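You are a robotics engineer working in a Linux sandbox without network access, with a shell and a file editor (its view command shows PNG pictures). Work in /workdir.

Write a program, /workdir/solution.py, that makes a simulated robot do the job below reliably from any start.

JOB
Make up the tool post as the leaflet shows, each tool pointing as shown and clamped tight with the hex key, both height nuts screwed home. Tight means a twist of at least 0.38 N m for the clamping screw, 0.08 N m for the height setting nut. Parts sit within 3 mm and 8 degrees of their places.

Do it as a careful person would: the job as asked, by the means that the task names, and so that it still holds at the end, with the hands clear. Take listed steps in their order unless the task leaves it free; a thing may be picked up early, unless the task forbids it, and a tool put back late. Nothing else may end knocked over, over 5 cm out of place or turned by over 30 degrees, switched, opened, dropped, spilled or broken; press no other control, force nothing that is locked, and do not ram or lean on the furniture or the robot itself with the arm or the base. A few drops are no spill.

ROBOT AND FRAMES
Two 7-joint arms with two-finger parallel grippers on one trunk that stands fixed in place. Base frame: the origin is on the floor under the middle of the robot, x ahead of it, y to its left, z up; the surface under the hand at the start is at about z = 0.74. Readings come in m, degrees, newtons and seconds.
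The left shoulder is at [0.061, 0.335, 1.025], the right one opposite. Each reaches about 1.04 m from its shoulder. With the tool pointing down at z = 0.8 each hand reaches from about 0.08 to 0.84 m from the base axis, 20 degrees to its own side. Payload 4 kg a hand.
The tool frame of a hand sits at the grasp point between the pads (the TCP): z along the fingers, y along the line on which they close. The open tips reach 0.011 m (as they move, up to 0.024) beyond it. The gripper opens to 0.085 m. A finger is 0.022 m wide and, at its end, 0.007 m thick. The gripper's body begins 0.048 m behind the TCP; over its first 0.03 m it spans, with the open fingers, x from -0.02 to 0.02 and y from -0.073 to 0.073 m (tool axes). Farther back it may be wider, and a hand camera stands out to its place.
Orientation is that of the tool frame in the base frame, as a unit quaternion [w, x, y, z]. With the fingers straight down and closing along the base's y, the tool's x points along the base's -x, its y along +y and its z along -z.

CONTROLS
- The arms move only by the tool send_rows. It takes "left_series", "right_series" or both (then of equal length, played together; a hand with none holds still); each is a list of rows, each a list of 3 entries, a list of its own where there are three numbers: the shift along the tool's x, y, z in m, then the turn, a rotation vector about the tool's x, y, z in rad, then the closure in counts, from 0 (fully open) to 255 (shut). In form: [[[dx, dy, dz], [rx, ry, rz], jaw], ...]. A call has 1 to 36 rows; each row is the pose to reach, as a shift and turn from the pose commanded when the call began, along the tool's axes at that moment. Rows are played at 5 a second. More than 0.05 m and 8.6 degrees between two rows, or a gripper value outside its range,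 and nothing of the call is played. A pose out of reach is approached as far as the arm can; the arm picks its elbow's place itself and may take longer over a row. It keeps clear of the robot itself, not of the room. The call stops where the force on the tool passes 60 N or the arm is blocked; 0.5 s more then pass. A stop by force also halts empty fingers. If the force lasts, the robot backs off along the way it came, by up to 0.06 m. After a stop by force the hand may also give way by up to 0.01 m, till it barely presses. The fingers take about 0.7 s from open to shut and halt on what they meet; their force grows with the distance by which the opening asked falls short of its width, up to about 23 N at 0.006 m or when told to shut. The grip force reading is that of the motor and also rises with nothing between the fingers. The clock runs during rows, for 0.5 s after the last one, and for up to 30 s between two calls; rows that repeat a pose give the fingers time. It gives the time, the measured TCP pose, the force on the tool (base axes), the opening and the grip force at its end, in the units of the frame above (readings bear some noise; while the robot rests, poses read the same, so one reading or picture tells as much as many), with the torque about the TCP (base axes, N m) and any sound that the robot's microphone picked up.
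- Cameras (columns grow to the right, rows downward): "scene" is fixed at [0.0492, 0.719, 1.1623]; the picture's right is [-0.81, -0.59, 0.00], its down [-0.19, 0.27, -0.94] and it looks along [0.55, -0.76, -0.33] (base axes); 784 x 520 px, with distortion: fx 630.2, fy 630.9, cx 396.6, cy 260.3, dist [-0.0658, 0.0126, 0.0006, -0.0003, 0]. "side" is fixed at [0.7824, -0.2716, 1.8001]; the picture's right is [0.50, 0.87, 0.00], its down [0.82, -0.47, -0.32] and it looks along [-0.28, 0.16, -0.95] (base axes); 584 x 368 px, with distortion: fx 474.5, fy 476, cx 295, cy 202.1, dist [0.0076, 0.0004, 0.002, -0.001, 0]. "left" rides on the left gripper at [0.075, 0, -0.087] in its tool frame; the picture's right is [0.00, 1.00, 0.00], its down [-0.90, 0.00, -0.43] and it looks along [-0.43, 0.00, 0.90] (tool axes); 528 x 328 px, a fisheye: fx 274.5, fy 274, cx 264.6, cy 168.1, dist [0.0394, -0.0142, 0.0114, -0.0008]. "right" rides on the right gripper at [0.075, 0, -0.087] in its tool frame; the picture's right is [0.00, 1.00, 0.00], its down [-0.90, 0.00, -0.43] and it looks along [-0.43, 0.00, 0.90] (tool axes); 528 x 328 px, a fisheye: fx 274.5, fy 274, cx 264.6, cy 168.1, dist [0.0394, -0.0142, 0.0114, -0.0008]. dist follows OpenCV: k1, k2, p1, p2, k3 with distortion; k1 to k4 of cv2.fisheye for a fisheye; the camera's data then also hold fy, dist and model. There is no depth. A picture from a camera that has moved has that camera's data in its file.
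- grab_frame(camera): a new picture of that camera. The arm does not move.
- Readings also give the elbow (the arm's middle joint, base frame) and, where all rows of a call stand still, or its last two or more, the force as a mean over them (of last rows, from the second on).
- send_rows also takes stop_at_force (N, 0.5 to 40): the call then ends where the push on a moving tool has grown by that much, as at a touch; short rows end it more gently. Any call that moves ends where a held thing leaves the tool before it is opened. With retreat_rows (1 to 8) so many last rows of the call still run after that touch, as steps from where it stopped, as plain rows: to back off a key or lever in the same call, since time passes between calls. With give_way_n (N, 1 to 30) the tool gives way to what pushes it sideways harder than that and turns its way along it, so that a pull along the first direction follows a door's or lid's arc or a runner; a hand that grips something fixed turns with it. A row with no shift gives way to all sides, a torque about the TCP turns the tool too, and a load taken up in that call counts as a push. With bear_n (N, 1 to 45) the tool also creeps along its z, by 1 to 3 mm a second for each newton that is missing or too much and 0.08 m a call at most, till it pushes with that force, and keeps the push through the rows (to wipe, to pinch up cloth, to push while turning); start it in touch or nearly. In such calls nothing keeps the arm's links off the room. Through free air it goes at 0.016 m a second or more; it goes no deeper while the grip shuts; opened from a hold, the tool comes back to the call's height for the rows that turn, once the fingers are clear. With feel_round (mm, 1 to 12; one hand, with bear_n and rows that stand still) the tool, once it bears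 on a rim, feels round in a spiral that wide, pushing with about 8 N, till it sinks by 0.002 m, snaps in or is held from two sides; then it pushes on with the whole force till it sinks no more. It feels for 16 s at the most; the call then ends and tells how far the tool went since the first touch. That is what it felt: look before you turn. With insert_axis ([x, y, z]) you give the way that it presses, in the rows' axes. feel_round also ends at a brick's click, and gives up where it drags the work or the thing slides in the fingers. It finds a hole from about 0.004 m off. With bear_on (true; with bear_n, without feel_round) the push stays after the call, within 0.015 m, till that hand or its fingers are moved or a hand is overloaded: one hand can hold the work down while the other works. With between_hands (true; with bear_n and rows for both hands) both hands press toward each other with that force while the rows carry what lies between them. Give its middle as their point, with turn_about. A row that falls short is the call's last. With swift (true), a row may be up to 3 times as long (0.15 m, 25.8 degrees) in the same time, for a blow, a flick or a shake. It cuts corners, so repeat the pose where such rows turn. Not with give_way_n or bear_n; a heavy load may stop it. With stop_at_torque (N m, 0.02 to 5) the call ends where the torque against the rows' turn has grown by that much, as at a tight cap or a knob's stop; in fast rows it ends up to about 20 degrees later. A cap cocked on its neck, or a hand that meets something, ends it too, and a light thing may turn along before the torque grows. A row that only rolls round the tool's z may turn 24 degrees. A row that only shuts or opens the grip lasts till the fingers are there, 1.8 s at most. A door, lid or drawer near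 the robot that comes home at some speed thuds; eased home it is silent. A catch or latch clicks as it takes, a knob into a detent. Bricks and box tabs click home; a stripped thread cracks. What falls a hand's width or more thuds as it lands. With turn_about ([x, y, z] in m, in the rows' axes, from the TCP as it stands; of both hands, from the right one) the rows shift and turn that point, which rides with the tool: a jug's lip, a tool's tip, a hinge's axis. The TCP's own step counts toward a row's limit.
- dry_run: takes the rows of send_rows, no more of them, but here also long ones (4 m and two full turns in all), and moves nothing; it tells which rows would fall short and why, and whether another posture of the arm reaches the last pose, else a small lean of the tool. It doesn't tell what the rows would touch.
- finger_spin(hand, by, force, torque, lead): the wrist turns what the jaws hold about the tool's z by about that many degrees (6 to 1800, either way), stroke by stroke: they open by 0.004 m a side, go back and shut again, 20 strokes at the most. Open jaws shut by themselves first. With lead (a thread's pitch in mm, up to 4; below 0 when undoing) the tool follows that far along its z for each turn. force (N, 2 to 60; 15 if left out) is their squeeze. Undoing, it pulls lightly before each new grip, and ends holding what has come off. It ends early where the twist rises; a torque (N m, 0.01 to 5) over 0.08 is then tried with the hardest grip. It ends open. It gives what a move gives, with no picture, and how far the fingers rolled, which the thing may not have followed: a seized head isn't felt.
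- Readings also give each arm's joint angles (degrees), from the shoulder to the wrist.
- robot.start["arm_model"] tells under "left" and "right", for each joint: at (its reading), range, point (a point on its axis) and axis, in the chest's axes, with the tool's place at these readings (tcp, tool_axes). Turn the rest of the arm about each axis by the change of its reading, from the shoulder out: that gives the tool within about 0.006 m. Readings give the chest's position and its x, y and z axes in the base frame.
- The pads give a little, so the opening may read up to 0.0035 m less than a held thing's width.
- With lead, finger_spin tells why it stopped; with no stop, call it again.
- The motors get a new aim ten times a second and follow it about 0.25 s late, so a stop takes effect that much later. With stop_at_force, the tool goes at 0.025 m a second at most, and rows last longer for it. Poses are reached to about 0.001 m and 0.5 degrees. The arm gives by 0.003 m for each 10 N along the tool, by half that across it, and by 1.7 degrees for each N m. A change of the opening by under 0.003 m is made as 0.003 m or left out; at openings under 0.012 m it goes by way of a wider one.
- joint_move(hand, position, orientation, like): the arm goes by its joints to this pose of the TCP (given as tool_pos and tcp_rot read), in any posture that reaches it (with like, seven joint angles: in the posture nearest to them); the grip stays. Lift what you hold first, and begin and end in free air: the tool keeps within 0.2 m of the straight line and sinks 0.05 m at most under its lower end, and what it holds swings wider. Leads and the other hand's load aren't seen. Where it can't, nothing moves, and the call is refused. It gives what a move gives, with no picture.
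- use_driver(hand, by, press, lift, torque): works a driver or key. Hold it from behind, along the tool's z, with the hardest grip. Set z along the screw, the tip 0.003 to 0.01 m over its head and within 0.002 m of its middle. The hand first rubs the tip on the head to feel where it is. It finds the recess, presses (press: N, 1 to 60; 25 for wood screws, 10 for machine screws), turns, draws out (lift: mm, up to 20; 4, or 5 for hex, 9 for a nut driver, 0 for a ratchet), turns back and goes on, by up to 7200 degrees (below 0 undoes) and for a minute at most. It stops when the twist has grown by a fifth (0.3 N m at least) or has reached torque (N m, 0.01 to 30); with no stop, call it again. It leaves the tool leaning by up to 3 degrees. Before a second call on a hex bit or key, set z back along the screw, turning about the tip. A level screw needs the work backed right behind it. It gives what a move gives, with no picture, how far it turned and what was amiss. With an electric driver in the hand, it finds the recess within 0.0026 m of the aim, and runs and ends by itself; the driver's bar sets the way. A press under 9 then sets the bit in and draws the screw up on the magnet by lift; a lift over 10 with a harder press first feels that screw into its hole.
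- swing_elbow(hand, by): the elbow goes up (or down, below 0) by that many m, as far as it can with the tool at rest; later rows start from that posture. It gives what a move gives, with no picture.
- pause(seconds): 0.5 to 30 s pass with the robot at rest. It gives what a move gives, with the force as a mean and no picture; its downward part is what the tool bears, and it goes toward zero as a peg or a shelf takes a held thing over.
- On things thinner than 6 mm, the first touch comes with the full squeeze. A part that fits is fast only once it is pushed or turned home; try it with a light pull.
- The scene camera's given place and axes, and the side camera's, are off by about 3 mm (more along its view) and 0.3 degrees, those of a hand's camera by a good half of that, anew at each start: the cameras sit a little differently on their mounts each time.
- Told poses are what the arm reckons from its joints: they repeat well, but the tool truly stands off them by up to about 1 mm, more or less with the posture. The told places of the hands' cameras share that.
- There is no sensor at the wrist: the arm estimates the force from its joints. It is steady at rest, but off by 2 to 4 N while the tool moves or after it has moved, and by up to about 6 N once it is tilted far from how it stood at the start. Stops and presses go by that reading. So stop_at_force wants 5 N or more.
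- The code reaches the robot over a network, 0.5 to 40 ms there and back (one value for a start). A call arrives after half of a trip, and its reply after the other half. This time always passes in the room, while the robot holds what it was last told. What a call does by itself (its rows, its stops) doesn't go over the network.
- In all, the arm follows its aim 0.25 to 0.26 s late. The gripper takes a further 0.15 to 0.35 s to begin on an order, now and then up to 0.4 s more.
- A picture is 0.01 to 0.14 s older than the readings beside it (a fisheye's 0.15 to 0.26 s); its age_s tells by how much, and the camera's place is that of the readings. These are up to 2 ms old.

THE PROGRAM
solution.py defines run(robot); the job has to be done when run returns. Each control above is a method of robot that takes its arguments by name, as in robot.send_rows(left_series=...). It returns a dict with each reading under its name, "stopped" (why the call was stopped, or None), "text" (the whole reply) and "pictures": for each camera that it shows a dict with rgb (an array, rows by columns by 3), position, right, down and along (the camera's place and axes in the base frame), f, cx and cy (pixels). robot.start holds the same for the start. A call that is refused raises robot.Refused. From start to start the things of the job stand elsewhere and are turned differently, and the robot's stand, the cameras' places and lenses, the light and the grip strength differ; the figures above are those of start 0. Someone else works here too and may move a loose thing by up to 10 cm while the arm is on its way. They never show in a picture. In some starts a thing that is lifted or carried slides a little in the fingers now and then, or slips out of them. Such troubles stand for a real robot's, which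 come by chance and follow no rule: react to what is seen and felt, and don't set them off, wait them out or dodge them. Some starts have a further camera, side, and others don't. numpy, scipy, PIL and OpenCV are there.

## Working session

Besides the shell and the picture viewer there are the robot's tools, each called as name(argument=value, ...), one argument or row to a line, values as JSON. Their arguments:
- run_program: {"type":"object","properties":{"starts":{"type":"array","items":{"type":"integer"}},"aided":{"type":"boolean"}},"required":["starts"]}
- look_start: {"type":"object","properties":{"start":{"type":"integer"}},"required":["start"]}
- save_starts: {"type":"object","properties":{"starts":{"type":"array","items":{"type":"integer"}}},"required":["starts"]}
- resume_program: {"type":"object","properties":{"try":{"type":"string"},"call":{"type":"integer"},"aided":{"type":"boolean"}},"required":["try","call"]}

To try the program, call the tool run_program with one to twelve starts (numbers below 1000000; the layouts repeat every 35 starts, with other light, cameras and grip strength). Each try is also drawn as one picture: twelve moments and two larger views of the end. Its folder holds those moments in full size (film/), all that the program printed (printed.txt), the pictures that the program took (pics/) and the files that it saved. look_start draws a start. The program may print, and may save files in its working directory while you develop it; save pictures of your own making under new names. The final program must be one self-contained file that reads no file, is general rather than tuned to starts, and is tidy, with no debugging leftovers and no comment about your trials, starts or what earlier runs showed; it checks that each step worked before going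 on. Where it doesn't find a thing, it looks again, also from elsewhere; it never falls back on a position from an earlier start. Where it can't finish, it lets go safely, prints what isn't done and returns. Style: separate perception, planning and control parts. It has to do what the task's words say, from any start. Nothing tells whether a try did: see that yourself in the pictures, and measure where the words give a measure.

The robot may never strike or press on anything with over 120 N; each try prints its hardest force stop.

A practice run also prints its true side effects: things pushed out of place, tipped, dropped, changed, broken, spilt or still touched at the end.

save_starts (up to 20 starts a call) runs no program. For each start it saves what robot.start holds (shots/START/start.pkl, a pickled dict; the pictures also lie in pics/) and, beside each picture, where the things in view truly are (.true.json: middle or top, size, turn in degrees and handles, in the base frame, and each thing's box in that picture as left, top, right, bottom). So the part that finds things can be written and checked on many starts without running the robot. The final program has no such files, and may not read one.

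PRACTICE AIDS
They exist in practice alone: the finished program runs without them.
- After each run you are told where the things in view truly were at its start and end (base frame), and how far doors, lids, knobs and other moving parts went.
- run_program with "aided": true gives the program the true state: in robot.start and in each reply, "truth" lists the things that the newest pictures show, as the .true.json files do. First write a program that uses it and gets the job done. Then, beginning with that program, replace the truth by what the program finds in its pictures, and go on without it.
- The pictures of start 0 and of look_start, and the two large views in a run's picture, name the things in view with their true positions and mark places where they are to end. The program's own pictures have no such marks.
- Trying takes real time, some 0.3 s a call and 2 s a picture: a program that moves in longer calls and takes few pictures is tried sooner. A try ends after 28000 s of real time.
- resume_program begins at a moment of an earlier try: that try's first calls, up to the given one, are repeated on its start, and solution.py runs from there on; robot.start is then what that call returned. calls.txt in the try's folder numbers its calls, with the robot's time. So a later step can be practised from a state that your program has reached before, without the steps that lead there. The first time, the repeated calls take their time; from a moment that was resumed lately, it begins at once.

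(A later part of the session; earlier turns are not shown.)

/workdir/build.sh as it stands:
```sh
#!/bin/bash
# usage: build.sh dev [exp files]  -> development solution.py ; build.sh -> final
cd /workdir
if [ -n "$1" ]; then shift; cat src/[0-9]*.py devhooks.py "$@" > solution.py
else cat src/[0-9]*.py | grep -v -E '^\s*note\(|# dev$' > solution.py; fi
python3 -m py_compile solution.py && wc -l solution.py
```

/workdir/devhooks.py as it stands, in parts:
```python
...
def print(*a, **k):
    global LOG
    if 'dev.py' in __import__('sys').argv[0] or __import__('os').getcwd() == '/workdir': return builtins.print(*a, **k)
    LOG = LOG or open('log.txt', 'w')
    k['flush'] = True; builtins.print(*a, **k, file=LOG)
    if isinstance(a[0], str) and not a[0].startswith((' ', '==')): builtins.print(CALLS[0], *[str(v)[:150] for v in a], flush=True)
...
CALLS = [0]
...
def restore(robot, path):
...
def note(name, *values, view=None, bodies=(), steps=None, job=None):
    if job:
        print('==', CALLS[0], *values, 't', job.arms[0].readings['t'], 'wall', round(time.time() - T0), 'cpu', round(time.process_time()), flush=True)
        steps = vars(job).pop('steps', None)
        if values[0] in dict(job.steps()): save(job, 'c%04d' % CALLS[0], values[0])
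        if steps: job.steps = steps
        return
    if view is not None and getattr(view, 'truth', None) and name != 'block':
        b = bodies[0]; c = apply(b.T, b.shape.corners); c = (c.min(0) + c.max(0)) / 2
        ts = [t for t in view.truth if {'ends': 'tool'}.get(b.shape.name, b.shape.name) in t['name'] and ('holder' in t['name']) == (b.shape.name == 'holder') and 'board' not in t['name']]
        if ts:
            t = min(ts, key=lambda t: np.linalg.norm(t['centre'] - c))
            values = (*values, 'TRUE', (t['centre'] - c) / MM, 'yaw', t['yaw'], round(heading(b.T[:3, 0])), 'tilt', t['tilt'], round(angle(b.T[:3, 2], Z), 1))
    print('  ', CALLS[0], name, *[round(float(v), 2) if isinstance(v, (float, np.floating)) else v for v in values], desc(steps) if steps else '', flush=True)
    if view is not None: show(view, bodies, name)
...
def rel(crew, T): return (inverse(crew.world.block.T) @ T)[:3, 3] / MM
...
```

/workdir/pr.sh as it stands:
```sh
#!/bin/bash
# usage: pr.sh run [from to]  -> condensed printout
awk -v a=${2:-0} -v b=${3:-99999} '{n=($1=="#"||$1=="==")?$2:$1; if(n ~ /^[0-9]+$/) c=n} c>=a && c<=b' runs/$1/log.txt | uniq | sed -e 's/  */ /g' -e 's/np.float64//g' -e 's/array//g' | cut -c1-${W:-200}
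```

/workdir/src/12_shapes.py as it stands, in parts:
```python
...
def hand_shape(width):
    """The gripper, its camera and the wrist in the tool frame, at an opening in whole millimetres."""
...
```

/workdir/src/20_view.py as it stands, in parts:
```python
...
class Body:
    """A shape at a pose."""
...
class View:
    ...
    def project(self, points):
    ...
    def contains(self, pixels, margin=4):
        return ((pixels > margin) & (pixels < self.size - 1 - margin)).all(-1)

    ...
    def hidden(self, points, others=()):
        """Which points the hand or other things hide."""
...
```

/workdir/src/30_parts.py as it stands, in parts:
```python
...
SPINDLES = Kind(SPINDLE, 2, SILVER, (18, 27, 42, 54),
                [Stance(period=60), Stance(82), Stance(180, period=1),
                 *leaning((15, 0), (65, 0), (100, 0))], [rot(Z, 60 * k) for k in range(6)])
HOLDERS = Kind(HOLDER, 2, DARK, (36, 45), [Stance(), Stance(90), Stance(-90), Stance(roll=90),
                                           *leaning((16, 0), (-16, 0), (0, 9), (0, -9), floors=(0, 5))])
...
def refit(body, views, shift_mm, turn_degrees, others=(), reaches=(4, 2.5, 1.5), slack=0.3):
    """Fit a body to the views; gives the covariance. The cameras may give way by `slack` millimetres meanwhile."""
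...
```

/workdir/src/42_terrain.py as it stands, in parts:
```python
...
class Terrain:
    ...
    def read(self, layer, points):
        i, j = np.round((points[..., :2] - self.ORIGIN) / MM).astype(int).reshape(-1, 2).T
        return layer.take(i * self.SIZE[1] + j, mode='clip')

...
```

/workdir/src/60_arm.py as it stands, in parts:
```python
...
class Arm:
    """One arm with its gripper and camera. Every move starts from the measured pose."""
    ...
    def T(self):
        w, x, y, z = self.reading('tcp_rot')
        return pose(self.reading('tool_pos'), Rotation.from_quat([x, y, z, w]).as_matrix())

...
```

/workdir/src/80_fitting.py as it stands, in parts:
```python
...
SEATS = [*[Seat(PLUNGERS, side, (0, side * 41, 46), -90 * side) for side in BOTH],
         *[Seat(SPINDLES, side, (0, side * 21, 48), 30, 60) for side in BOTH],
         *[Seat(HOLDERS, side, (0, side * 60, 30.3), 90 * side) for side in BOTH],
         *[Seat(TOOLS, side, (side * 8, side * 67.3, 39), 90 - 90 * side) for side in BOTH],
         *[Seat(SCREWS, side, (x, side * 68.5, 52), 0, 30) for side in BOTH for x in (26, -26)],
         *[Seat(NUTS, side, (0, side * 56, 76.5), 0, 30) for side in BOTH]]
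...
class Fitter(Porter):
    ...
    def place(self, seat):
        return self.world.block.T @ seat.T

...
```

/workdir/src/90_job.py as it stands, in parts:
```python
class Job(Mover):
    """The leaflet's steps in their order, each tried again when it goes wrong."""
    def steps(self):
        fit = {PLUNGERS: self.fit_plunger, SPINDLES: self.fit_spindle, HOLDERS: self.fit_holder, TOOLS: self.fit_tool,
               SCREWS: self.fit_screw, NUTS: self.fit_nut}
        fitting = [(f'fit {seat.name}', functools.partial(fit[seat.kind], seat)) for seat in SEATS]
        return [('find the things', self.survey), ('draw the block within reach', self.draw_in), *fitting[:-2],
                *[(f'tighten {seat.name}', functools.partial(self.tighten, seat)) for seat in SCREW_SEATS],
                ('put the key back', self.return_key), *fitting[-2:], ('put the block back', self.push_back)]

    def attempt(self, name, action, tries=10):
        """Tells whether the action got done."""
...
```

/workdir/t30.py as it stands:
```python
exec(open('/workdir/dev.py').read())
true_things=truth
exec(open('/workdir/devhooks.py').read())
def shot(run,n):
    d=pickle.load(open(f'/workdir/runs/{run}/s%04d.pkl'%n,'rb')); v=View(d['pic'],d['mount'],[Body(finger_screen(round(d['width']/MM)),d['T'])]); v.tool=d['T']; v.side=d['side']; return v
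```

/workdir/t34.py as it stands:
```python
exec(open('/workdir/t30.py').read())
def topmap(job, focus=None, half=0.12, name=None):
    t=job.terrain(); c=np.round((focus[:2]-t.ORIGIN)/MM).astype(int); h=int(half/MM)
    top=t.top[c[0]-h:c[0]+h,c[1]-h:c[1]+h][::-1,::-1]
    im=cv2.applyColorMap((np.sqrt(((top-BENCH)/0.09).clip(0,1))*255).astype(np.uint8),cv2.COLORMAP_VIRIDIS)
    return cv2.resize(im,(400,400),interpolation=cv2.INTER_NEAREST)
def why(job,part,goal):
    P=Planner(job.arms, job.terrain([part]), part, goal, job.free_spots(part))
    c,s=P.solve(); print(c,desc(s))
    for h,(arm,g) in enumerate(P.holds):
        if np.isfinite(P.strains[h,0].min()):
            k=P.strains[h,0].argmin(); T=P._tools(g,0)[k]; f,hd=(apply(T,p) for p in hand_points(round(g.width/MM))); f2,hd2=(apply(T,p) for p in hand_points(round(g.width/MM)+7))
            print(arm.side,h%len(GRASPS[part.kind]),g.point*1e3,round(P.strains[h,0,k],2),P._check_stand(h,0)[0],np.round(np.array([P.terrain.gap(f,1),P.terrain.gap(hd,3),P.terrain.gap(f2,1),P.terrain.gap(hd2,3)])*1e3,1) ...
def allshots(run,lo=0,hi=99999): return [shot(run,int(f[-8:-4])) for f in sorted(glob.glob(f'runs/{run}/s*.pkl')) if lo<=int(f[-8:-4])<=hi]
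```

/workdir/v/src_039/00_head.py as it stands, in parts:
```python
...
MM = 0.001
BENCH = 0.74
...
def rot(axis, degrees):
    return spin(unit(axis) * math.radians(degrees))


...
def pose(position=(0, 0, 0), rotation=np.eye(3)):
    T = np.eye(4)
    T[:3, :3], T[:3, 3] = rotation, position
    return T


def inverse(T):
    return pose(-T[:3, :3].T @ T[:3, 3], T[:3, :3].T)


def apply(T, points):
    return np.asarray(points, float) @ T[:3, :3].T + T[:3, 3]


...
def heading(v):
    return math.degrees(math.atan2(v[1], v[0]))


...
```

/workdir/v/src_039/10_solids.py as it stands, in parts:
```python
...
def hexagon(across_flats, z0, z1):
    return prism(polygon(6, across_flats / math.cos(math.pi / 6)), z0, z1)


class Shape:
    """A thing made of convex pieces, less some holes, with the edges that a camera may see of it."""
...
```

```bash
cd /workdir; cat > t49.py <<'E'
exec(open('/workdir/t34.py').read())
run,side,lo=sys.argv[1],int(sys.argv[2]),int(sys.argv[3])
HEX=Shape('hex',[hexagon(13.9,43.5,43.7)],step=0.8)
states=sorted(glob.glob(f'runs/{run}/c*.state')); last=None; out=[]
for f in sorted(glob.glob(f'runs/{run}/s*.pkl')):
    n=int(f[-8:-4])
    if n<lo: continue
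    st=min([s for s in states if int(s[-10:-6])>=n] or states[-1:])
    if st!=last: job=restore(None,st[5:-6]); last=st; out.append('\n['+restore(None,max(s for s in states if int(s[-10:-6])<n)[5:-6]).step+']')
    seat=[s for s in SEATS if s.kind is SPINDLES and s.side==side][0]; T=job.place(seat); v=shot(run,n)
    p=apply(T,0.0437*Z)
    if np.linalg.norm(v.eye-p)>0.22 or not v.contains(v.project(p),20) or v.hidden(p[None],[])[0]: continue
    fits=[Body(HEX,T@pose(rotation=rot(Z,a))) for a in (-20,0,20)]
    for b in fits: refit(b,[v],(1.5,1.5,0.01),(0.01,0.01,12),(),(5,3,2,1.5))
    b=max(fits,key=lambda b:b.match)
    if b.match>0.55: out.append('%d:%d'%(n,round((heading(b.T[:3,0])-heading(T[:3,0])+30)%60-30)))
print(' '.join(out))
E
python3 t49.py 041_start6 1 250; python3 t49.py 041_start5 -1 225
```

```text
[fit the left spindle] 254:-3 
[fit the right spindle] 279:-1 
[fit the left holder] 298:-1 
[fit the right holder] 327:-3 
[fit the left tool] 358:-1 
[fit the right tool] 412:-1 429:-1 
[fit the far left screw] 
[fit the near left screw] 509:1 518:-2 
[fit the far right screw] 551:-14 558:-16 
[fit the near right screw] 642:-18 
[tighten the far left screw] 
[tighten the far left screw] 726:-14 729:-12 
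[tighten the near left screw] 740:-17 765:-17 768:-18 
[tighten the far right screw] 
[tighten the far right screw] 872:-16 
[tighten the near right screw] 883:-15 911:-18 914:-17 
[put the key back] 
[fit the left nut] 
[fit the right nut] 1014:-18

[fit the right spindle] 229:-4 
[fit the left holder] 248:1 
[fit the right holder] 278:-3 
[fit the left tool] 333:-2 
[fit the right tool] 399:1 416:-2 
[fit the far left screw] 444:0 
[fit the near left screw] 509:-4 
[fit the far right screw] 
[fit the near right screw] 
[fit the near right screw] 
[fit the near right screw] 
[fit the near right screw] 634:-1 641:-2 
[tighten the far left screw] 
[tighten the far left screw] 
[tighten the near left screw] 
[tighten the near left screw] 
[tighten the far right screw] 776:0 
[tighten the far right screw] 782:-2 
[tighten the far right screw] 
[tighten the far right screw] 802:-8 850:-5
```

```bash
cd /workdir; W=200 ./pr.sh 041_start6 490 560; echo; W=200 ./pr.sh 041_start5 770 805; sed -n 1,96p src/42_terrain.py
```

```text
 490 plan screw 0.94 pick r g4 tilt45 | place r g4 tilt37
 497 inspect screw [0.94 1.96 0.59] 0.55 TRUE [ 0.62 -0.75 -1.82] yaw 29.0 87 tilt 81 82.0 
 497 plan screw 0.94 pick r g4 tilt45 | place r g4 tilt37
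 501 hover [ 0.44 -0.45 -0.07] 0.66 TRUE [ 0.32 -0.31 -1.76] yaw 29.0 87 tilt 81 82.0 
 503 took 12.7 13.0 39.9 
 505 gauge [-0.12 -0.55 -0.07] [-0.22 -0.28 -0.19] 0.68 TRUE [ 0.42 0.07 -1.74] yaw 31.0 88 tilt 80 82.3 
 505 plan screw 0.01 place r g4 tilt37
 509 block [-0.76 -1.32 -0. ] 0.66 
 509 gauge [-0.37 -0.08 -0.24] [0.21 0.56 0.18] 0.81 TRUE [0.83 0.45 1.17] yaw 135.0 149 tilt 2 0.5 
 511 insert [-26.18 68.42 59.04] 0.54 
 518 block [ 1.01 -0.12 -0. ] 0.69 
 # 520 1120.7 finger_spin ['fingers rolled: 820.0', 'strokes: 6'] [-0.9 -1.6 0.4]
 # 521 1191.4 finger_spin ['fingers rolled: 890.0', 'strokes: 6'] [-2.3 -1.9 -0.1]
 # 522 1254.8 finger_spin ['fingers rolled: 587.0', 'strokes: 6'] [-0.8 -2. -1.3]
 # 523 1347.6 finger_spin ['fingers rolled: 324.0', 'strokes: 8', 'stopped: it turns too hard, or the strokes slip, at about 0.33 N m'] [-0.2 -1.8 -2.3]
 # 527 1353.5 send_rows ['stopped in row 7 (left hand): force'] [-1.8 -2.9 0.8]
 528 height 0.66 [-3.4 -2.7 8.4] 
== 529 fit the far right screw 0 t 1355.4 wall 1129 cpu 126
 529 plan screw 4.57 pick r g10 tilt1 | place r g10 tilt82
 539 inspect screw [ 0.27 0.6 -0.28] 0.47 TRUE [-0.16 -1.63 -1.77] yaw -172.0 -35 tilt 80 82.0 
 539 plan screw 4.57 pick r g10 tilt0 | place r g10 tilt82
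 543 hover [0.01 0.28 0.06] 0.48 TRUE [-0.12 -2.14 -1.83] yaw -172.0 -171 tilt 80 82.0 
 545 took 13.2 13.0 40.0 
 547 slid? 0.61 0.66 
 547 gauge [-0.01 0.4 0.11] [0.02 0.6 0.25] 0.61 TRUE [ 0.02 -2.24 -1.27] yaw -162.0 -171 tilt 81 81.4 
 547 plan screw 0.19 place r g10 tilt82
 551 block [-0.02 0.47 0. ] 0.68 
 551 gauge [-0.12 0.34 -0.17] [0.03 0.17 0.1 ] 0.77 TRUE [ 0.01 0.97 -0.79] yaw -89.0 -91 tilt 1 0.4 
 553 insert [ 26.24 -68.62 60.83] 2.33 
 558 block [-0.92 1.29 0. ] 0.72 
 # 560 1462.2 finger_spin ['fingers rolled: 1000.0', 'strokes: 6'] [-3. -1. 0.]

== 772 tighten the far right screw 0 t 2108.6 wall 1692 cpu 127
 772 plan key 0.3 place l g0 tilt0
 776 block [ 0.28 1.05 -0. ] 0.65 
 776 gauge [-0.13 -0.01 -0.06] [-0.05 -0.04 -0.35] 0.52 TRUE [0.66 0.36 0.86] yaw 45.0 -40 tilt 91 90.0 
 # 778 2177.5 use_driver ['turned: 0.0', 'stopped: the bit has found no recess'] [-1.4 1. 0.9]
 778 driven [-4.47 8.38 -1.32] 10.3 [-1.4 1. 0.9] 5.9 
tighten the far right screw: the key did not get into the screw
== 779 tighten the far right screw 1 t 2179.2 wall 1744 cpu 127
 779 plan key 0.29 place l g0 tilt0
 782 block [-0.12 -0.43 -0. ] 0.63 
 782 gauge [0.19 0.05 0.16] [0.49 0.12 0.58] 0.51 TRUE [0.24 0.68 1.05] yaw 45.0 109 tilt 90 89.8 
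 # 784 2251.6 use_driver ['turned: 57.0', 'stopped: the driver slides in the grip'] [-2. 1.9 1.1]
 784 driven [-3.51 -0.78 3.28] 67.5 [-2. 1.9 1.1] 7.9 
tighten the far right screw: the key did not get into the screw
== 785 tighten the far right screw 2 t 2253.3 wall 1806 cpu 128
 785 plan key 6.55 pass r g25 tilt25 @[ 0.56 -0. 0.97] | place r g25 tilt0
 793 slid? 0.21 0.27 
 793 gauge [-1.32 0.72 0.84] [-0.5 -1.59 -0.67] 0.21 TRUE [-10.02 6.14 -27.36] yaw -178.0 -91 tilt 58 86.3 
tighten the far right screw: the key could not be handed over
== 797 tighten the far right screw 3 t 2275.6 wall 1819 cpu 129
 797 plan key 0.29 place l g0 tilt0
 802 block [ 0.03 -0. 0. ] 0.64 
 802 gauge [ 1.19 -0.59 -1.15] [ 0.79 1.32 -0.28] 0.26 TRUE [ 24.05 -11.94 -8.15] yaw 82.0 168 tilt 110 90.4 
 # 804 2305.4 use_driver ['turned: 0.0', 'stopped: the bit has slid off the head'] [-0.7 3. -2.4]
 804 driven [-6.86 8.38 3.73] -14.4 [-0.7 3. -2.4] 7.9 
tighten the far right screw: the key did not get into the screw
== 805 tighten the far right screw 4 t 2307.2 wall 1839 cpu 130
 805 plan key 6.55 pass r g25 tilt25 @[ 0.56 -0. 0.97] | place r g25 tilt0


SLACK = 0.007    # by how much the fingers open beyond a part's width, at the least


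@functools.cache
def hand_points(width):
    """Points on the fingers and on the rest of the hand, in the tool frame, at an opening in whole millimetres."""
    shape = hand_shape(width)
    fingers = np.vstack([np.vstack([s.skin(0.0025), s.edges(0.001)[0]]) for s in shape.solids[:4]])
    return fingers, shape.skin[shape.skin[:, 2] < (tip_reach(width) - 33) * MM]


class Terrain:
    """How high things stand over each spot of the bench, plain and widened by some margins."""

    ORIGIN, SIZE, MARGINS = np.array([0.15, -0.75]), (1000, 1500), (0, 1, 3, 6, 12)

    def __init__(self, bodies, bench):
        self.bench = bench
        self.top = np.full(self.SIZE, bench, np.float32)
        for body in bodies:
            for solid in body.shape.solids:
                self._raise(solid, body.T)
        self.wide = {m: cv2.dilate(self.top, cv2.getStructuringElement(cv2.MORPH_ELLIPSE, (2 * m + 1,) * 2))
                     for m in self.MARGINS}

    def _raise(self, solid, T):
        cells = (apply(T, solid.corners)[:, :2] - self.ORIGIN) / MM
        (x0, y0), (x1, y1) = np.clip([cells.min(0), cells.max(0) + 2], 0, self.SIZE).astype(int)
        planes = solid.planes @ inverse(T)
        slope = np.where(abs(planes[:, 2]) < 1e-4, 1e-4, planes[:, 2])
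        spots = np.stack(np.meshgrid(np.arange(x0, x1), np.arange(y0, y1), indexing='ij'), -1) * MM + self.ORIGIN
        heights = -(spots @ planes[:, :2].T + planes[:, 3]) / slope
        top, bottom = heights[..., slope > 0].min(-1), heights[..., slope < 0].max(-1)
        self.top[x0:x1, y0:y1] = np.maximum(self.top[x0:x1, y0:y1], np.where(top > bottom, top, 0))

    def read(self, layer, points):
        i, j = np.round((points[..., :2] - self.ORIGIN) / MM).astype(int).reshape(-1, 2).T
        return layer.take(i * self.SIZE[1] + j, mode='clip')

    def gap(self, points, margin):
        """How far the lowest of the points is above the things within so many millimetres of it."""
        return (points[..., 2].ravel() - self.read(self.wide[margin], points)).min()

    def crowding(self, T, *widths):
        """0 if the hand stands free at these openings, more as things come near, infinite if it would touch them."""
        fingers, hand = (apply(T, np.vstack(p)) for p in zip(*[hand_points(round(w / MM)) for w in widths]))
        if self.gap(fingers, 1) < 0.0006 or self.gap(hand, 3) < 0.003:
            return np.inf
        return (2.0 * (self.gap(fingers, 3) < 0.0006) + 0.5 * (self.gap(fingers, 6) < 0.0006)
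                + 2.0 * (self.gap(hand, 6) < 0.005) + 0.5 * (self.gap(hand, 12) < 0.01))

    def free_spots(self, low, high, radius, count):
        """Level spots well apart, on the bench or on a board, with at least so much room about them."""
        (x0, y0), (x1, y1) = np.clip((np.array([low[:2], high[:2]]) - self.ORIGIN) / MM, 0, self.SIZE).astype(int)
        top, spots = self.top[x0:x1, y0:y1], []
        room = np.max([cv2.distanceTransform(np.pad(abs(top - self.bench - floor * MM) < MM, 1).astype(np.uint8),
                                             cv2.DIST_L2, 5)[1:-1, 1:-1] for floor in (0, BOARD_TOP)], 0) * MM
        while len(spots) < count and room.max() > radius:
            i, j = np.unravel_index(room.argmax(), room.shape)
            spots.append(np.r_[self.ORIGIN + np.array([x0 + i, y0 + j]) * MM, top[i, j]])
            cv2.circle(room, (int(j), int(i)), 90, 0, -1)
        return spots


def load_of(arm, width=None):
    """Points on the hand, also at a new opening, and on what it holds, in the tool frame."""
    hands = [points for w in {arm.width, width or 0.0} for points in hand_points(round(w / MM))]
    return np.vstack([thin(np.vstack(hands), 0.008), apply(arm.grip, arm.held.shape.skin) if arm.held else np.zeros((0, 3))])


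def plan_route(arm, goal, terrain, width=None):
    """Legs that take the hand and its load up, over and down to the goal; None if there is no such way."""
    load = load_of(arm, width)
    far = np.linalg.norm((goal - arm.T)[:2, 3]) > 0.06 or np.abs(goal - arm.T)[:3, :3].max() > 0.5
    home = pose([0.42, arm.sign * 0.24, 1.0], rot(Z, arm.sign * 150) @ DOWN)

    def above(T, lowest):
        T = shifted(T, max(0.0, lowest - apply(T, load)[:, 2].min()) * Z)
        for _ in range(8):
            if arm.reach.slack(T) < 0.009:
                T = shifted(T, 0.003 * unit((arm.reach.shoulder - T[:3, 3]) * [1, 1, 0]))
        return T

    for detour, height in itertools.product((False, True), (0.08, 0.11, 0.14, 0.18) if far else (0, 0.04, 0.08, 0.11, 0.14)):
        stops = [above(arm.T, terrain.bench + height), *[home] * detour, above(goal, terrain.bench + height)]
        roll, clear = arm.roll, True
        for a, b in zip(stops, stops[1:]):
            poses, rolls = arm.reach.line(a, b, roll, 0.015, 8)
            roll = rolls[-1]
            clear = (clear and arm.reach.slack(poses).min() > 0.004 and arm.reach.posture(poses)[1].max() < 117
                     and terrain.gap(np.array([apply(T, load) for T in [a, *poses]]), 12) > 0.012)
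        if clear:
            return [*stops, goal]
    return None
```

```bash
cd /workdir; cat >> devhooks.py <<'E'
DRIFT = {}
def drift(job, label=''):
    if job.world.home is None or 'truth' not in job.robot.start: return
    seen = job.robot.grab_frame(camera='scene').get('truth') or []; CALLS[0] += 1
    block = [t for t in seen if 'block' in t['name']]
    if not block: return
    B = pose([*block[0]['centre'][:2], BENCH], job.world.block.T[:3, :3]); out = []
    now = {'block': np.r_[(B - job.world.home)[:3, 3] / MM, block[0]['yaw']]}
    for part in job.world.parts:
        seat = part.seat
        if not seat: continue
        c = apply(B @ seat.T, seat.kind.shape.corners); c = (c.min(0) + c.max(0)) / 2
        ts = [t for t in seen if seat.kind.name in t['name'] and ('holder' in t['name']) == (seat.kind is HOLDERS) and 'board' not in t['name']]
        t = min(ts, key=lambda t: np.linalg.norm(t['centre'] - c), default=None)
        if t is None or np.linalg.norm(t['centre'] - c) > 0.03: continue
        turn = 0 if seat.kind.round else (t['yaw'] - block[0]['yaw']) % 60 - 30 if seat.kind is SPINDLES else (t['yaw'] - block[0]['yaw'] + 45) % 90 - 45
        now[seat.name[4:]] = np.r_[(t['centre'] - c) @ B[:3, :3] / MM, turn]
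    for k, v in now.items():
        if k not in DRIFT or abs(v - DRIFT[k])[:3].max() > 0.7 or abs(v - DRIFT[k])[3] > 1.5:
            DRIFT[k] = v; out.append('%s %s' % (k, np.round(v, 1)))
    if out: print('  ', CALLS[0], 'DRIFT', label, '; '.join(out))
E
python3 - <<'E'
s=open('/workdir/devhooks.py').read()
s=s.replace("    if job:\n        print('=='","    if job:\n        drift(job)\n        print('=='")
open('/workdir/devhooks.py','w').write(s)
E
cat > v/x.py <<'E'
Job.attempt.__defaults__ = (1,)
def run(robot):
    job = restore(robot, '041_start6/c0490')
    old = Arm.call
    def call2(self, control, **a):
        r = old(self, control, **a); drift(job, control + ' ' + self.side + ' ' + str(np.round(rel(job, self.T)))); return r
    Arm.call = call2
    names = [n for n, _ in job.steps()]
    for n, act in job.steps()[names.index(job.step):][:3]: job.attempt(n, act)
E
./build.sh dev v/x.py; head -c 600 runs/041_start6/calls.txt; grep -o '"name": "[^"]*"' shots/6/pics/000_scene.true.json | sort | uniq -c
```

```text
2937 solution.py
1 4.3 s send_rows
2 5.4 s send_rows
3 9.9 s send_rows
4 11.0 s send_rows
5 13.7 s send_rows
6 14.8 s send_rows
7 14.8 s grab_frame
8 16.2 s send_rows
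9 17.4 s send_rows
10 17.4 s grab_frame
11 18.8 s send_rows
12 19.9 s send_rows
13 19.9 s grab_frame
14 21.6 s send_rows
15 22.8 s send_rows
16 22.8 s grab_frame
17 24.5 s send_rows
18 25.6 s send_rows
19 25.6 s grab_frame
20 27.1 s send_rows
21 28.1 s send_rows
22 28.2 s grab_frame
23 30.4 s send_rows
24 32.2 s send_rows
25 32.2 s grab_frame
26 34.5 s send_rows
27 36.4 s send_rows
28 36.4 s grab_frame
29 40.8 s send_rows
30 41.9 s send_rows
31 4      2 "name": "cam spindle"
      4 "name": "clamping screw"
      1 "name": "first holder board"
      2 "name": "height setting nut"
      1 "name": "large hex key"
      2 "name": "locking plunger"
      2 "name": "spare tool holder"
      2 "name": "spare turning tool"
```

resume_program(
  try="041_start6",
  call=490,
  aided=true,
)

```text
start 6: the program crashed; ended at 1014 s after 0 calls; force stops 0; side effects: none; picture: runs/044_start6/film.png
truly, at the start (base frame, m): locking plunger middle [0.805, -0.119, 0.748], turned 136.0 degrees; cam spindle middle [0.564, -0.309, 0.771], turned 31.0 degrees; spare tool holder middle [0.682, -0.178, 0.777], turned 13.0 degrees; spare turning tool middle [0.569, -0.165, 0.754], turned 91.0 degrees; locking plunger middle [0.767, 0.105, 0.748], turned 170.0 degrees; cam spindle middle [0.63, 0.175, 0.773], turned -90.0 degrees; spare tool holder middle [0.56, 0.191, 0.777], turned 22.0 degrees; spare turning tool middle [0.756, 0.323, 0.746], turned 78.0 degrees; clamping screw middle [0.672, -0.244, 0.754], turned -1.0 degrees; clamping screw middle [0.593, -0.367, 0.745], turned -172.0 degrees; height setting nut middle [0.611, -0.062, 0.755], turned -175.0 degrees; clamping screw middle [0.63, 0.23, 0.765], turned -90.0 degrees; clamping screw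 middle [0.64, 0.339, 0.745], turned 86.0 degrees; height setting nut middle [0.487, 0.156, 0.755], turned 45.0 degrees; first holder board middle [0.649, -0.256, 0.759], turned -89.0 degrees; large hex key middle [0.521, -0.021, 0.759], turned -64.0 degrees
truly, at the end (base frame, m): locking plunger middle [0.671, -0.061, 0.793], turned -90.0 degrees; cam spindle middle [0.672, -0.041, 0.81], turned 29.0 degrees; spare tool holder middle [0.671, -0.079, 0.798], turned -91.0 degrees; spare turning tool middle [0.662, -0.086, 0.786], turned -91.0 degrees; locking plunger middle [0.672, 0.021, 0.793], turned -91.0 degrees; cam spindle middle [0.671, 0.001, 0.81], turned -31.0 degrees; spare tool holder middle [0.672, 0.04, 0.798], turned 90.0 degrees; spare turning tool middle [0.679, 0.048, 0.786], turned 90.0 degrees; clamping screw middle [0.71, -0.218, 0.754], turned 29.0 degrees; clamping screw middle [0.593, -0.367, 0.745], turned -172.0 degrees; height setting nut middle [0.673, -0.42, 0.755], turned 148.0 degrees; clamping screw middle [0.698, 0.049, 0.806], turned 61.0 degrees; clamping screw middle [0.64, 0.339, 0.745], turned 86.0 degrees; height setting nut middle [0.487, 0.156, 0.755], turned 45.0 degrees; first holder board middle [0.649, -0.256, 0.759], turned -89.0 degrees; tool post block middle [0.671, -0.02, 0.781], turned -91.0 degrees
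Traceback (most recent call last):
  File "solution.py", line 2931, in run
    job = restore(robot, '041_start6/c0490')
  File "solution.py", line 2860, in restore
    job, CALLS[0], step, old = U(open('/workdir/runs/' + path + '.state', 'rb')).load()
                                 ~~~~^^^^^^^^^^^^^^^^^^^^^^^^^^^^^^^^^^^^^^^^^^
FileNotFoundError: [Errno 2] No such file or directory: '/workdir/runs/041_start6/c0490.state'
```

```bash
cd /workdir; ls runs/041_start6/*.state | sed 's/.*\///' | tr '\n' ' '; grep '^==' runs/041_start6/log.txt | sed -n 10,16p; cat v/x.py
```

```text
c0000.state c0072.state c0114.state c0171.state c0228.state c0254.state c0279.state c0307.state c0336.state c0376.state c0429.state c0464.state c0529.state c0568.state c0662.state c0701.state c0737.state c0776.state c0840.state c0880.state c0922.state c0955.state c0992.state c1028.state == 376 fit the right tool 0 t 577.8 wall 593 cpu 114
== 429 fit the far left screw 0 t 663.4 wall 653 cpu 118
== 464 fit the near left screw 0 t 979.4 wall 884 cpu 121
== 529 fit the far right screw 0 t 1355.4 wall 1129 cpu 126
== 568 fit the near right screw 0 t 1593.3 wall 1299 cpu 129
== 662 tighten the far left screw 0 t 1921.0 wall 1512 cpu 145
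== 701 tighten the far left screw 1 t 2046.6 wall 1602 cpu 148
Job.attempt.__defaults__ = (1,)
def run(robot):
    job = restore(robot, '041_start6/c0490')
    old = Arm.call
    def call2(self, control, **a):
        r = old(self, control, **a); drift(job, control + ' ' + self.side + ' ' + str(np.round(rel(job, self.T)))); return r
    Arm.call = call2
    names = [n for n, _ in job.steps()]
    for n, act in job.steps()[names.index(job.step):][:3]: job.attempt(n, act)
```

```bash
cd /workdir; sed -i 's/c0490/c0464/' v/x.py; ./build.sh dev v/x.py
```

```text
2937 solution.py
```

resume_program(
  try="041_start6",
  call=490,
  aided=true,
)

```text
start 6: the program ran to its end; ended at 1039 s after 39 calls; force stops 0; side effects: none; picture: runs/045_start6/film.png
truly, at the start (base frame, m): locking plunger middle [0.805, -0.119, 0.748], turned 136.0 degrees; cam spindle middle [0.564, -0.309, 0.771], turned 31.0 degrees; spare tool holder middle [0.682, -0.178, 0.777], turned 13.0 degrees; spare turning tool middle [0.569, -0.165, 0.754], turned 91.0 degrees; locking plunger middle [0.767, 0.105, 0.748], turned 170.0 degrees; cam spindle middle [0.63, 0.175, 0.773], turned -90.0 degrees; spare tool holder middle [0.56, 0.191, 0.777], turned 22.0 degrees; spare turning tool middle [0.756, 0.323, 0.746], turned 78.0 degrees; clamping screw middle [0.672, -0.244, 0.754], turned -1.0 degrees; clamping screw middle [0.593, -0.367, 0.745], turned -172.0 degrees; height setting nut middle [0.611, -0.062, 0.755], turned -175.0 degrees; clamping screw middle [0.63, 0.23, 0.765], turned -90.0 degrees; clamping screw middle [0.64, 0.339, 0.745], turned 86.0 degrees; height setting nut middle [0.487, 0.156, 0.755], turned 45.0 degrees; first holder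 board middle [0.649, -0.256, 0.759], turned -89.0 degrees; large hex key middle [0.521, -0.021, 0.759], turned -64.0 degrees
truly, at the end (base frame, m): cam spindle middle [0.672, -0.041, 0.81], turned 29.0 degrees; spare tool holder middle [0.671, -0.079, 0.798], turned -91.0 degrees; spare turning tool middle [0.662, -0.086, 0.786], turned -91.0 degrees; cam spindle middle [0.671, 0.001, 0.81], turned -31.0 degrees; spare tool holder middle [0.672, 0.04, 0.798], turned 90.0 degrees; spare turning tool middle [0.679, 0.048, 0.786], turned 90.0 degrees; clamping screw middle [0.71, -0.218, 0.754], turned 29.0 degrees; clamping screw middle [0.593, -0.367, 0.745], turned -172.0 degrees; height setting nut middle [0.673, -0.42, 0.755], turned 148.0 degrees; clamping screw middle [0.698, 0.049, 0.806], turned 61.0 degrees; clamping screw middle [0.64, 0.339, 0.745], turned 86.0 degrees; height setting nut middle [0.487, 0.156, 0.755], turned 45.0 degrees; first holder board middle [0.649, -0.256, 0.759], turned -89.0 degrees; tool post block middle [0.671, -0.02, 0.781], turned -91.0 degrees; large hex key middle [0.521, -0.021, 0.759], turned -64.0 degrees; hex key rest middle [0.521, -0.021, 0.748], turned -64.0 degrees
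477 fit the near left screw: a screw is not where it should be
490 fit the far right screw: a screw is not where it should be
503 fit the near right screw: a screw is not where it should be
```

```bash
cd /workdir; W=260 ./pr.sh 045_start6 | grep -E 'DRIFT|==|finger_spin|height'
```

```text
 465 DRIFT block [-33.6 -0.9 0.6 -91. ]; left spindle [ -0.4 0. -0.1 -30. ]; far left screw [-0.3 1. -0.2 0. ]; left holder [-0.1 0. 0.2 1. ]; right holder [1.2 1. 0.2 0. ]; left tool [-1.2 0.7 0.5 1. ]; right tool [0.2 1.2 0.5 0. ]; right spindle [ 1.4 0. -0.
== 465 fit the near left screw 0 t 1014.3 wall 1 cpu 2
== 478 fit the far right screw 0 t 1023.4 wall 14 cpu 4
== 491 fit the near right screw 0 t 1030.8 wall 25 cpu 5
```

```bash
cd /workdir; sed -i 's/__defaults__ = (1,)/__defaults__ = (3,)/; s/\[:3\]: job/[:2]: job/' v/x.py; sed -i "s/(t\['yaw'\] - block\[0\]\['yaw'\]) % 60 - 30 if/(t['yaw'] - block[0]['yaw'] + 30) % 60 - 30 if/" devhooks.py; ./build.sh dev v/x.py
```

```text
2937 solution.py
```

resume_program(
  try="041_start6",
  call=490,
  aided=true,
)

```text
start 6: the program ran to its end; ended at 1751 s after 643 calls; force stops 0; side effects: none; picture: runs/046_start6/film.png
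truly, at the start (base frame, m): locking plunger middle [0.805, -0.119, 0.748], turned 136.0 degrees; cam spindle middle [0.564, -0.309, 0.771], turned 31.0 degrees; spare tool holder middle [0.682, -0.178, 0.777], turned 13.0 degrees; spare turning tool middle [0.569, -0.165, 0.754], turned 91.0 degrees; locking plunger middle [0.767, 0.105, 0.748], turned 170.0 degrees; cam spindle middle [0.63, 0.175, 0.773], turned -90.0 degrees; spare tool holder middle [0.56, 0.191, 0.777], turned 22.0 degrees; spare turning tool middle [0.756, 0.323, 0.746], turned 78.0 degrees; clamping screw middle [0.672, -0.244, 0.754], turned -1.0 degrees; clamping screw middle [0.593, -0.367, 0.745], turned -172.0 degrees; height setting nut middle [0.611, -0.062, 0.755], turned -175.0 degrees; clamping screw middle [0.63, 0.23, 0.765], turned -90.0 degrees; clamping screw middle [0.64, 0.339, 0.745], turned 86.0 degrees; height setting nut middle [0.487, 0.156, 0.755], turned 45.0 degrees; first holder board middle [0.649, -0.256, 0.759], turned -89.0 degrees; large hex key middle [0.521, -0.021, 0.759], turned -64.0 degrees
truly, at the end (base frame, m): cam spindle middle [0.671, -0.041, 0.81], turned 29.0 degrees; spare tool holder middle [0.671, -0.079, 0.798], turned -91.0 degrees; spare turning tool middle [0.662, -0.086, 0.786], turned -91.0 degrees; cam spindle middle [0.671, 0.001, 0.81], turned -31.0 degrees; spare tool holder middle [0.672, 0.04, 0.798], turned 90.0 degrees; spare turning tool middle [0.679, 0.047, 0.786], turned 90.0 degrees; clamping screw middle [0.646, 0.049, 0.806], turned 122.0 degrees; height setting nut middle [0.673, -0.42, 0.755], turned 148.0 degrees; clamping screw middle [0.698, 0.049, 0.806], turned 61.0 degrees; clamping screw middle [0.64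, 0.339, 0.745], turned 86.0 degrees; height setting nut middle [0.487, 0.156, 0.755], turned 45.0 degrees; second holder board middle [0.655, 0.225, 0.759], turned -90.0 degrees; tool post block middle [0.671, -0.02, 0.781], turned -91.0 degrees; hex key rest middle [0.521, -0.021, 0.748], turned -64.0 degrees; large hex key middle [0.521, -0.021, 0.759], turned -64.0 degrees
477 fit the near left screw: a screw is not where it should be
572 fit the near left screw: a screw is not where it should be
944 fit the far right screw: no screw is to be seen
961 fit the far right screw: a screw is not where it should be
1107 fit the far right screw: the fingers did not get hold of the screw
```

```bash
cd /workdir; W=230 ./pr.sh 046_start6 | grep -E 'DRIFT|==|finger_spin|height|plan'
```

```text
 465 DRIFT block [-33.6 -0.9 0.6 -91. ]; left spindle [-0.4 0. -0.1 0. ]; far left screw [-0.3 1. -0.2 0. ]; left holder [-0.1 0. 0.2 1. ]; right holder [1.2 1. 0.2 0. ]; left tool [-1.2 0.7 0.5 1. ]; right tool [0.2 1.2 0.5 0. ];
== 465 fit the near left screw 0 t 1014.3 wall 1 cpu 1
 465 plan screw 8.48 pick r g18 tilt0 | put r g18 tilt0 @[ 0.71 -0.2 0.75] | pick r g4 tilt45 | place r g4 tilt37
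== 478 fit the near left screw 1 t 1022.6 wall 12 cpu 2
 510 plan screw 4.59 pick r g10 tilt1 | place r g10 tilt82
 522 plan screw 7.97 pick r g18 tilt0 | put r g18 tilt0 @[ 0.71 -0.21 0.75] | pick r g4 tilt45 | place r g4 tilt37
 536 plan screw 5.94 put r g18 tilt0 @[ 0.71 -0.21 0.75] | pick r g4 tilt45 | place r g4 tilt37
 553 plan screw 0.94 pick r g4 tilt45 | place r g4 tilt37
 565 plan screw 0.94 pick r g4 tilt45 | place r g4 tilt37
== 573 fit the near left screw 2 t 1094.3 wall 107 cpu 11
 693 plan screw 0.98 pick r g5 tilt47 | place r g5 tilt37
 705 plan screw 0.97 pick r g5 tilt44 | place r g5 tilt37
 719 plan screw 0.01 place r g5 tilt37
 730 DRIFT send_rows right [-42. 77. 95.] far left screw [ 0.1 -0.1 -0.2 0. ]
 734 DRIFT send_rows right [-43. 77. 137.] near left screw [0.1 0.1 7.9 0. ]
 # 746 1291.6 finger_spin ['fingers rolled: 820.0', 'strokes: 6'] [-0.6 -1.2 -0.2]
 747 DRIFT finger_spin left [-26. 69. 105.] far left screw [ 1. -0.1 -0.2 0. ]; left tool [ 0.1 -0.2 0.5 0. ]; near left screw [1. 0.1 4.9 0. ]
 # 748 1362.9 finger_spin ['fingers rolled: 900.0', 'strokes: 6'] [ 0.3 -0.6 -0.1]
 749 DRIFT finger_spin left [-26. 69. 102.] near left screw [1. 0.1 1.9 0. ]
 # 750 1430.8 finger_spin ['fingers rolled: 503.0', 'strokes: 7'] [-0.7 -3.3 -0.4]
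 751 DRIFT finger_spin left [-25. 69. 100.] far left screw [ 0. -0.1 -0.2 0. ]; left holder [ 0.1 0. 0.2 -1. ]; left tool [-0.9 0.7 0.5 -1. ]; right spindle [ 0.3 0. -0. 0. ]; near left screw [ 1. 1.1 -0.1 0. ]
 # 752 1486.8 finger_spin ['fingers rolled: 183.0', 'strokes: 8', 'stopped: it turns too hard, or the strokes slip, at about 0.21 N m'] [-1.7 -0.2 -2.1]
 753 DRIFT finger_spin left [-25. 69. 101.] far left screw [-0. 0.9 -0.2 0. ]; left holder [0.1 0. 0.2 1. ]; left tool [-0.9 -0.3 0.5 2. ]; near left screw [ 0. 0.1 -0.1 0. ]
 765 height 0.67 [-2.4 -0.8 2. ] 
== 768 fit the far right screw 0 t 1495.4 wall 461 cpu 33
== 945 fit the far right screw 1 t 1617.2 wall 604 cpu 56
 945 plan screw inf 
 961 plan screw inf 
== 962 fit the far right screw 2 t 1640.8 wall 618 cpu 58
 991 DRIFT send_rows left [-166. 5. 116.] left plunger [ 0.4 0. -1. 0. ]
 1080 plan screw 1.92 pick r g5 tilt45 | place r g5 tilt37
 1094 plan screw 4.37 pick r g5 tilt44 | place r g5 tilt37
```

```bash
cd /workdir; W=210 ./pr.sh 046_start6 465 1110 | grep -v -E 'DRIFT| block |finger_spin' | head -70; cat > t50.py <<'E'
exec(open('/workdir/t34.py').read())
job=restore(None,'041_start6/c0529')
for n in (551,558):
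    v=shot('041_start6',n); print(n,v.side,rel(job,v.tool),np.round((inverse(job.world.block.T)@v.tool)[:3,2],2))
    hand=Body(hand_shape(13),v.tool)
    for p in job.world.parts:
        if p.seat: print('  ',p.seat.name,round(cKDTree(apply(hand.T,hand.shape.skin)).query(apply(p.T,p.shape.skin))[0].min()/MM,1))
E
python3 t50.py
```

```text
== 465 fit the near left screw 0 t 1014.3 wall 1 cpu 1
 465 plan screw 8.48 pick r g18 tilt0 | put r g18 tilt0 @[ 0.71 -0.2 0.75] | pick r g4 tilt45 | place r g4 tilt37
 477 inspect screw [-0.39 0.59 -0.03] 0.05 TRUE [40.21 24.4 -1.85] yaw 29.0 -113 tilt 81 82.0 
fit the near left screw: a screw is not where it should be
== 478 fit the near left screw 1 t 1022.6 wall 12 cpu 2
 510 found [] {'screw': 2} 
 510 plan screw 4.59 pick r g10 tilt1 | place r g10 tilt82
 522 inspect screw [-0.07 1.6 -0.28] 0.55 TRUE [ 0.24 -2.15 -1.76] yaw -172.0 -39 tilt 80 82.0 
 522 plan screw 7.97 pick r g18 tilt0 | put r g18 tilt0 @[ 0.71 -0.21 0.75] | pick r g4 tilt45 | place r g4 tilt37
 529 hover [-0.36 0.6 0.01] 0.57 TRUE [ 0.63 -2.45 -1.77] yaw -172.0 -176 tilt 80 82.0 
 533 took 28.3 28.3 40.4 
 536 gauge [-0.52 -0.35 -0.16] [ 0.93 -0.1 -1.19] 0.74 TRUE [ 0.63 -1.99 -1.23] yaw -173.0 -176 tilt 85 83.2 
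 536 plan screw 5.94 put r g18 tilt0 @[ 0.71 -0.21 0.75] | pick r g4 tilt45 | place r g4 tilt37
 543 gauge [-0.95 -0.86 -0.29] [-0.02 -0. -0.11] 0.82 TRUE [ 0.39 -0.21 -1.1 ] yaw 96.0 92 tilt 83 81.8 
 # 546 1073.9 send_rows ['stopped in row 5 (right hand): force'] [-1.9 0.2 -0.5]
 # 548 1075.4 send_rows ['stopped in row 5 (right hand): force'] [-1.8 1.1 0. ]
 553 plan screw 0.94 pick r g4 tilt45 | place r g4 tilt37
 565 inspect screw [0.49 4.4 0.6 ] 0.33 TRUE [ 5.6 -1.21 -1.83] yaw 7.0 87 tilt 81 82.0 
 565 plan screw 0.94 pick r g4 tilt45 | place r g4 tilt37
 572 hover [1.99 0.15 0.02] 0.23 TRUE [ 3.9 -1.35 -1.85] yaw 7.0 91 tilt 81 82.0 
fit the near left screw: a screw is not where it should be
== 573 fit the near left screw 2 t 1094.3 wall 107 cpu 11
 605 found [] {'screw': 3} 
 693 found [('screw', ([ 713.63, -215.56, 755.53]), (0.53))] {'screw': 2} 
 693 plan screw 0.98 pick r g5 tilt47 | place r g5 tilt37
 705 inspect screw [-0.02 -0.18 -1.08] 0.49 TRUE [ 0.47 -1.07 -1.82] yaw 7.0 -111 tilt 81 82.0 
 705 plan screw 0.97 pick r g5 tilt44 | place r g5 tilt37
 712 hover [-0.38 -0.41 -0. ] 0.63 TRUE [ 0.25 -0.59 -1.82] yaw 7.0 89 tilt 81 82.0 
 716 took 12.7 13.0 39.1 
 719 gauge [-0.15 -0.09 -0.09] [ 0.02 -0.07 -0.01] 0.65 TRUE [ 1.04 -0.43 -1.09] yaw 5.0 89 tilt 81 81.9 
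 719 plan screw 0.01 place r g5 tilt37
 726 gauge [-0.29 0.12 0.12] [ 0.91 -0.24 -0.68] 0.66 TRUE [-0.01 0.76 1.09] yaw 103.0 149 tilt 1 1.1 
 730 insert [-25.19 68.06 59.26] 0.76 
 # 762 1493.2 send_rows ['stopped in row 6 (left hand): force'] [-1. -1.2 1.2]
 # 764 1494.4 send_rows ['stopped in row 2 (left hand): force'] [-2.4 -0.8 2. ]
 765 height 0.67 [-2.4 -0.8 2. ] 
== 768 fit the far right screw 0 t 1495.4 wall 461 cpu 33
 854 found [] {'screw': 2} 
 944 found [('screw', ([640.54, 340.82, 745.13]), (0.47)), ('screw', ([489.68, 0.03, 758.73]), (0.56))] {} 
fit the far right screw: no screw is to be seen
== 945 fit the far right screw 1 t 1617.2 wall 604 cpu 56
 945 plan screw inf 
 961 inspect screw [ 0.58 0.35 -2.44] 0.32 TRUE [155.15 47.29 51.11] yaw 122.0 -156 tilt 0 101.9 
 961 plan screw inf 
fit the far right screw: a screw is not where it should be
== 962 fit the far right screw 2 t 1640.8 wall 618 cpu 58
 994 found [] {'screw': 1} 
 1080 found [] {'screw': 1} 
 1080 plan screw 1.92 pick r g5 tilt45 | place r g5 tilt37
 1094 inspect screw [-1.14 -1.49 0.35] 0.49 TRUE [ 0.73 -0.13 -1.85] yaw 86.0 -95 tilt 80 82.0 
 1094 plan screw 4.37 pick r g5 tilt44 | place r g5 tilt37
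 1101 hover [ 0.17 -0.68 0.01] 0.58 TRUE [ 0.31 0.57 -1.85] yaw 86.0 89 tilt 80 82.0 
fit the far right screw: the fingers did not get hold of the screw
551 right [ 25.32 -86.83 104.41] [ 0.01  0.99 -0.15]
   the left spindle 76.2
   the far left screw 127.0
   the left holder 108.9
   the right holder 11.9
   the left tool 132.5
   the right tool 38.9
   the right plunger 31.1
   the left plunger 99.5
   the right spindle 35.7
   the near left screw 132.0
558 right [ 26.11 -67.82 127.21] [-0. -0. -1.]
   the left spindle 69.8
   the far left screw 109.9
   the left holder 99.8
   the right holder 21.5
   the left tool 124.3
   the right tool 51.6
   the right plunger 43.4
   the left plunger 93.5
   the right spindle 34.3
   the near left screw 126.3
```

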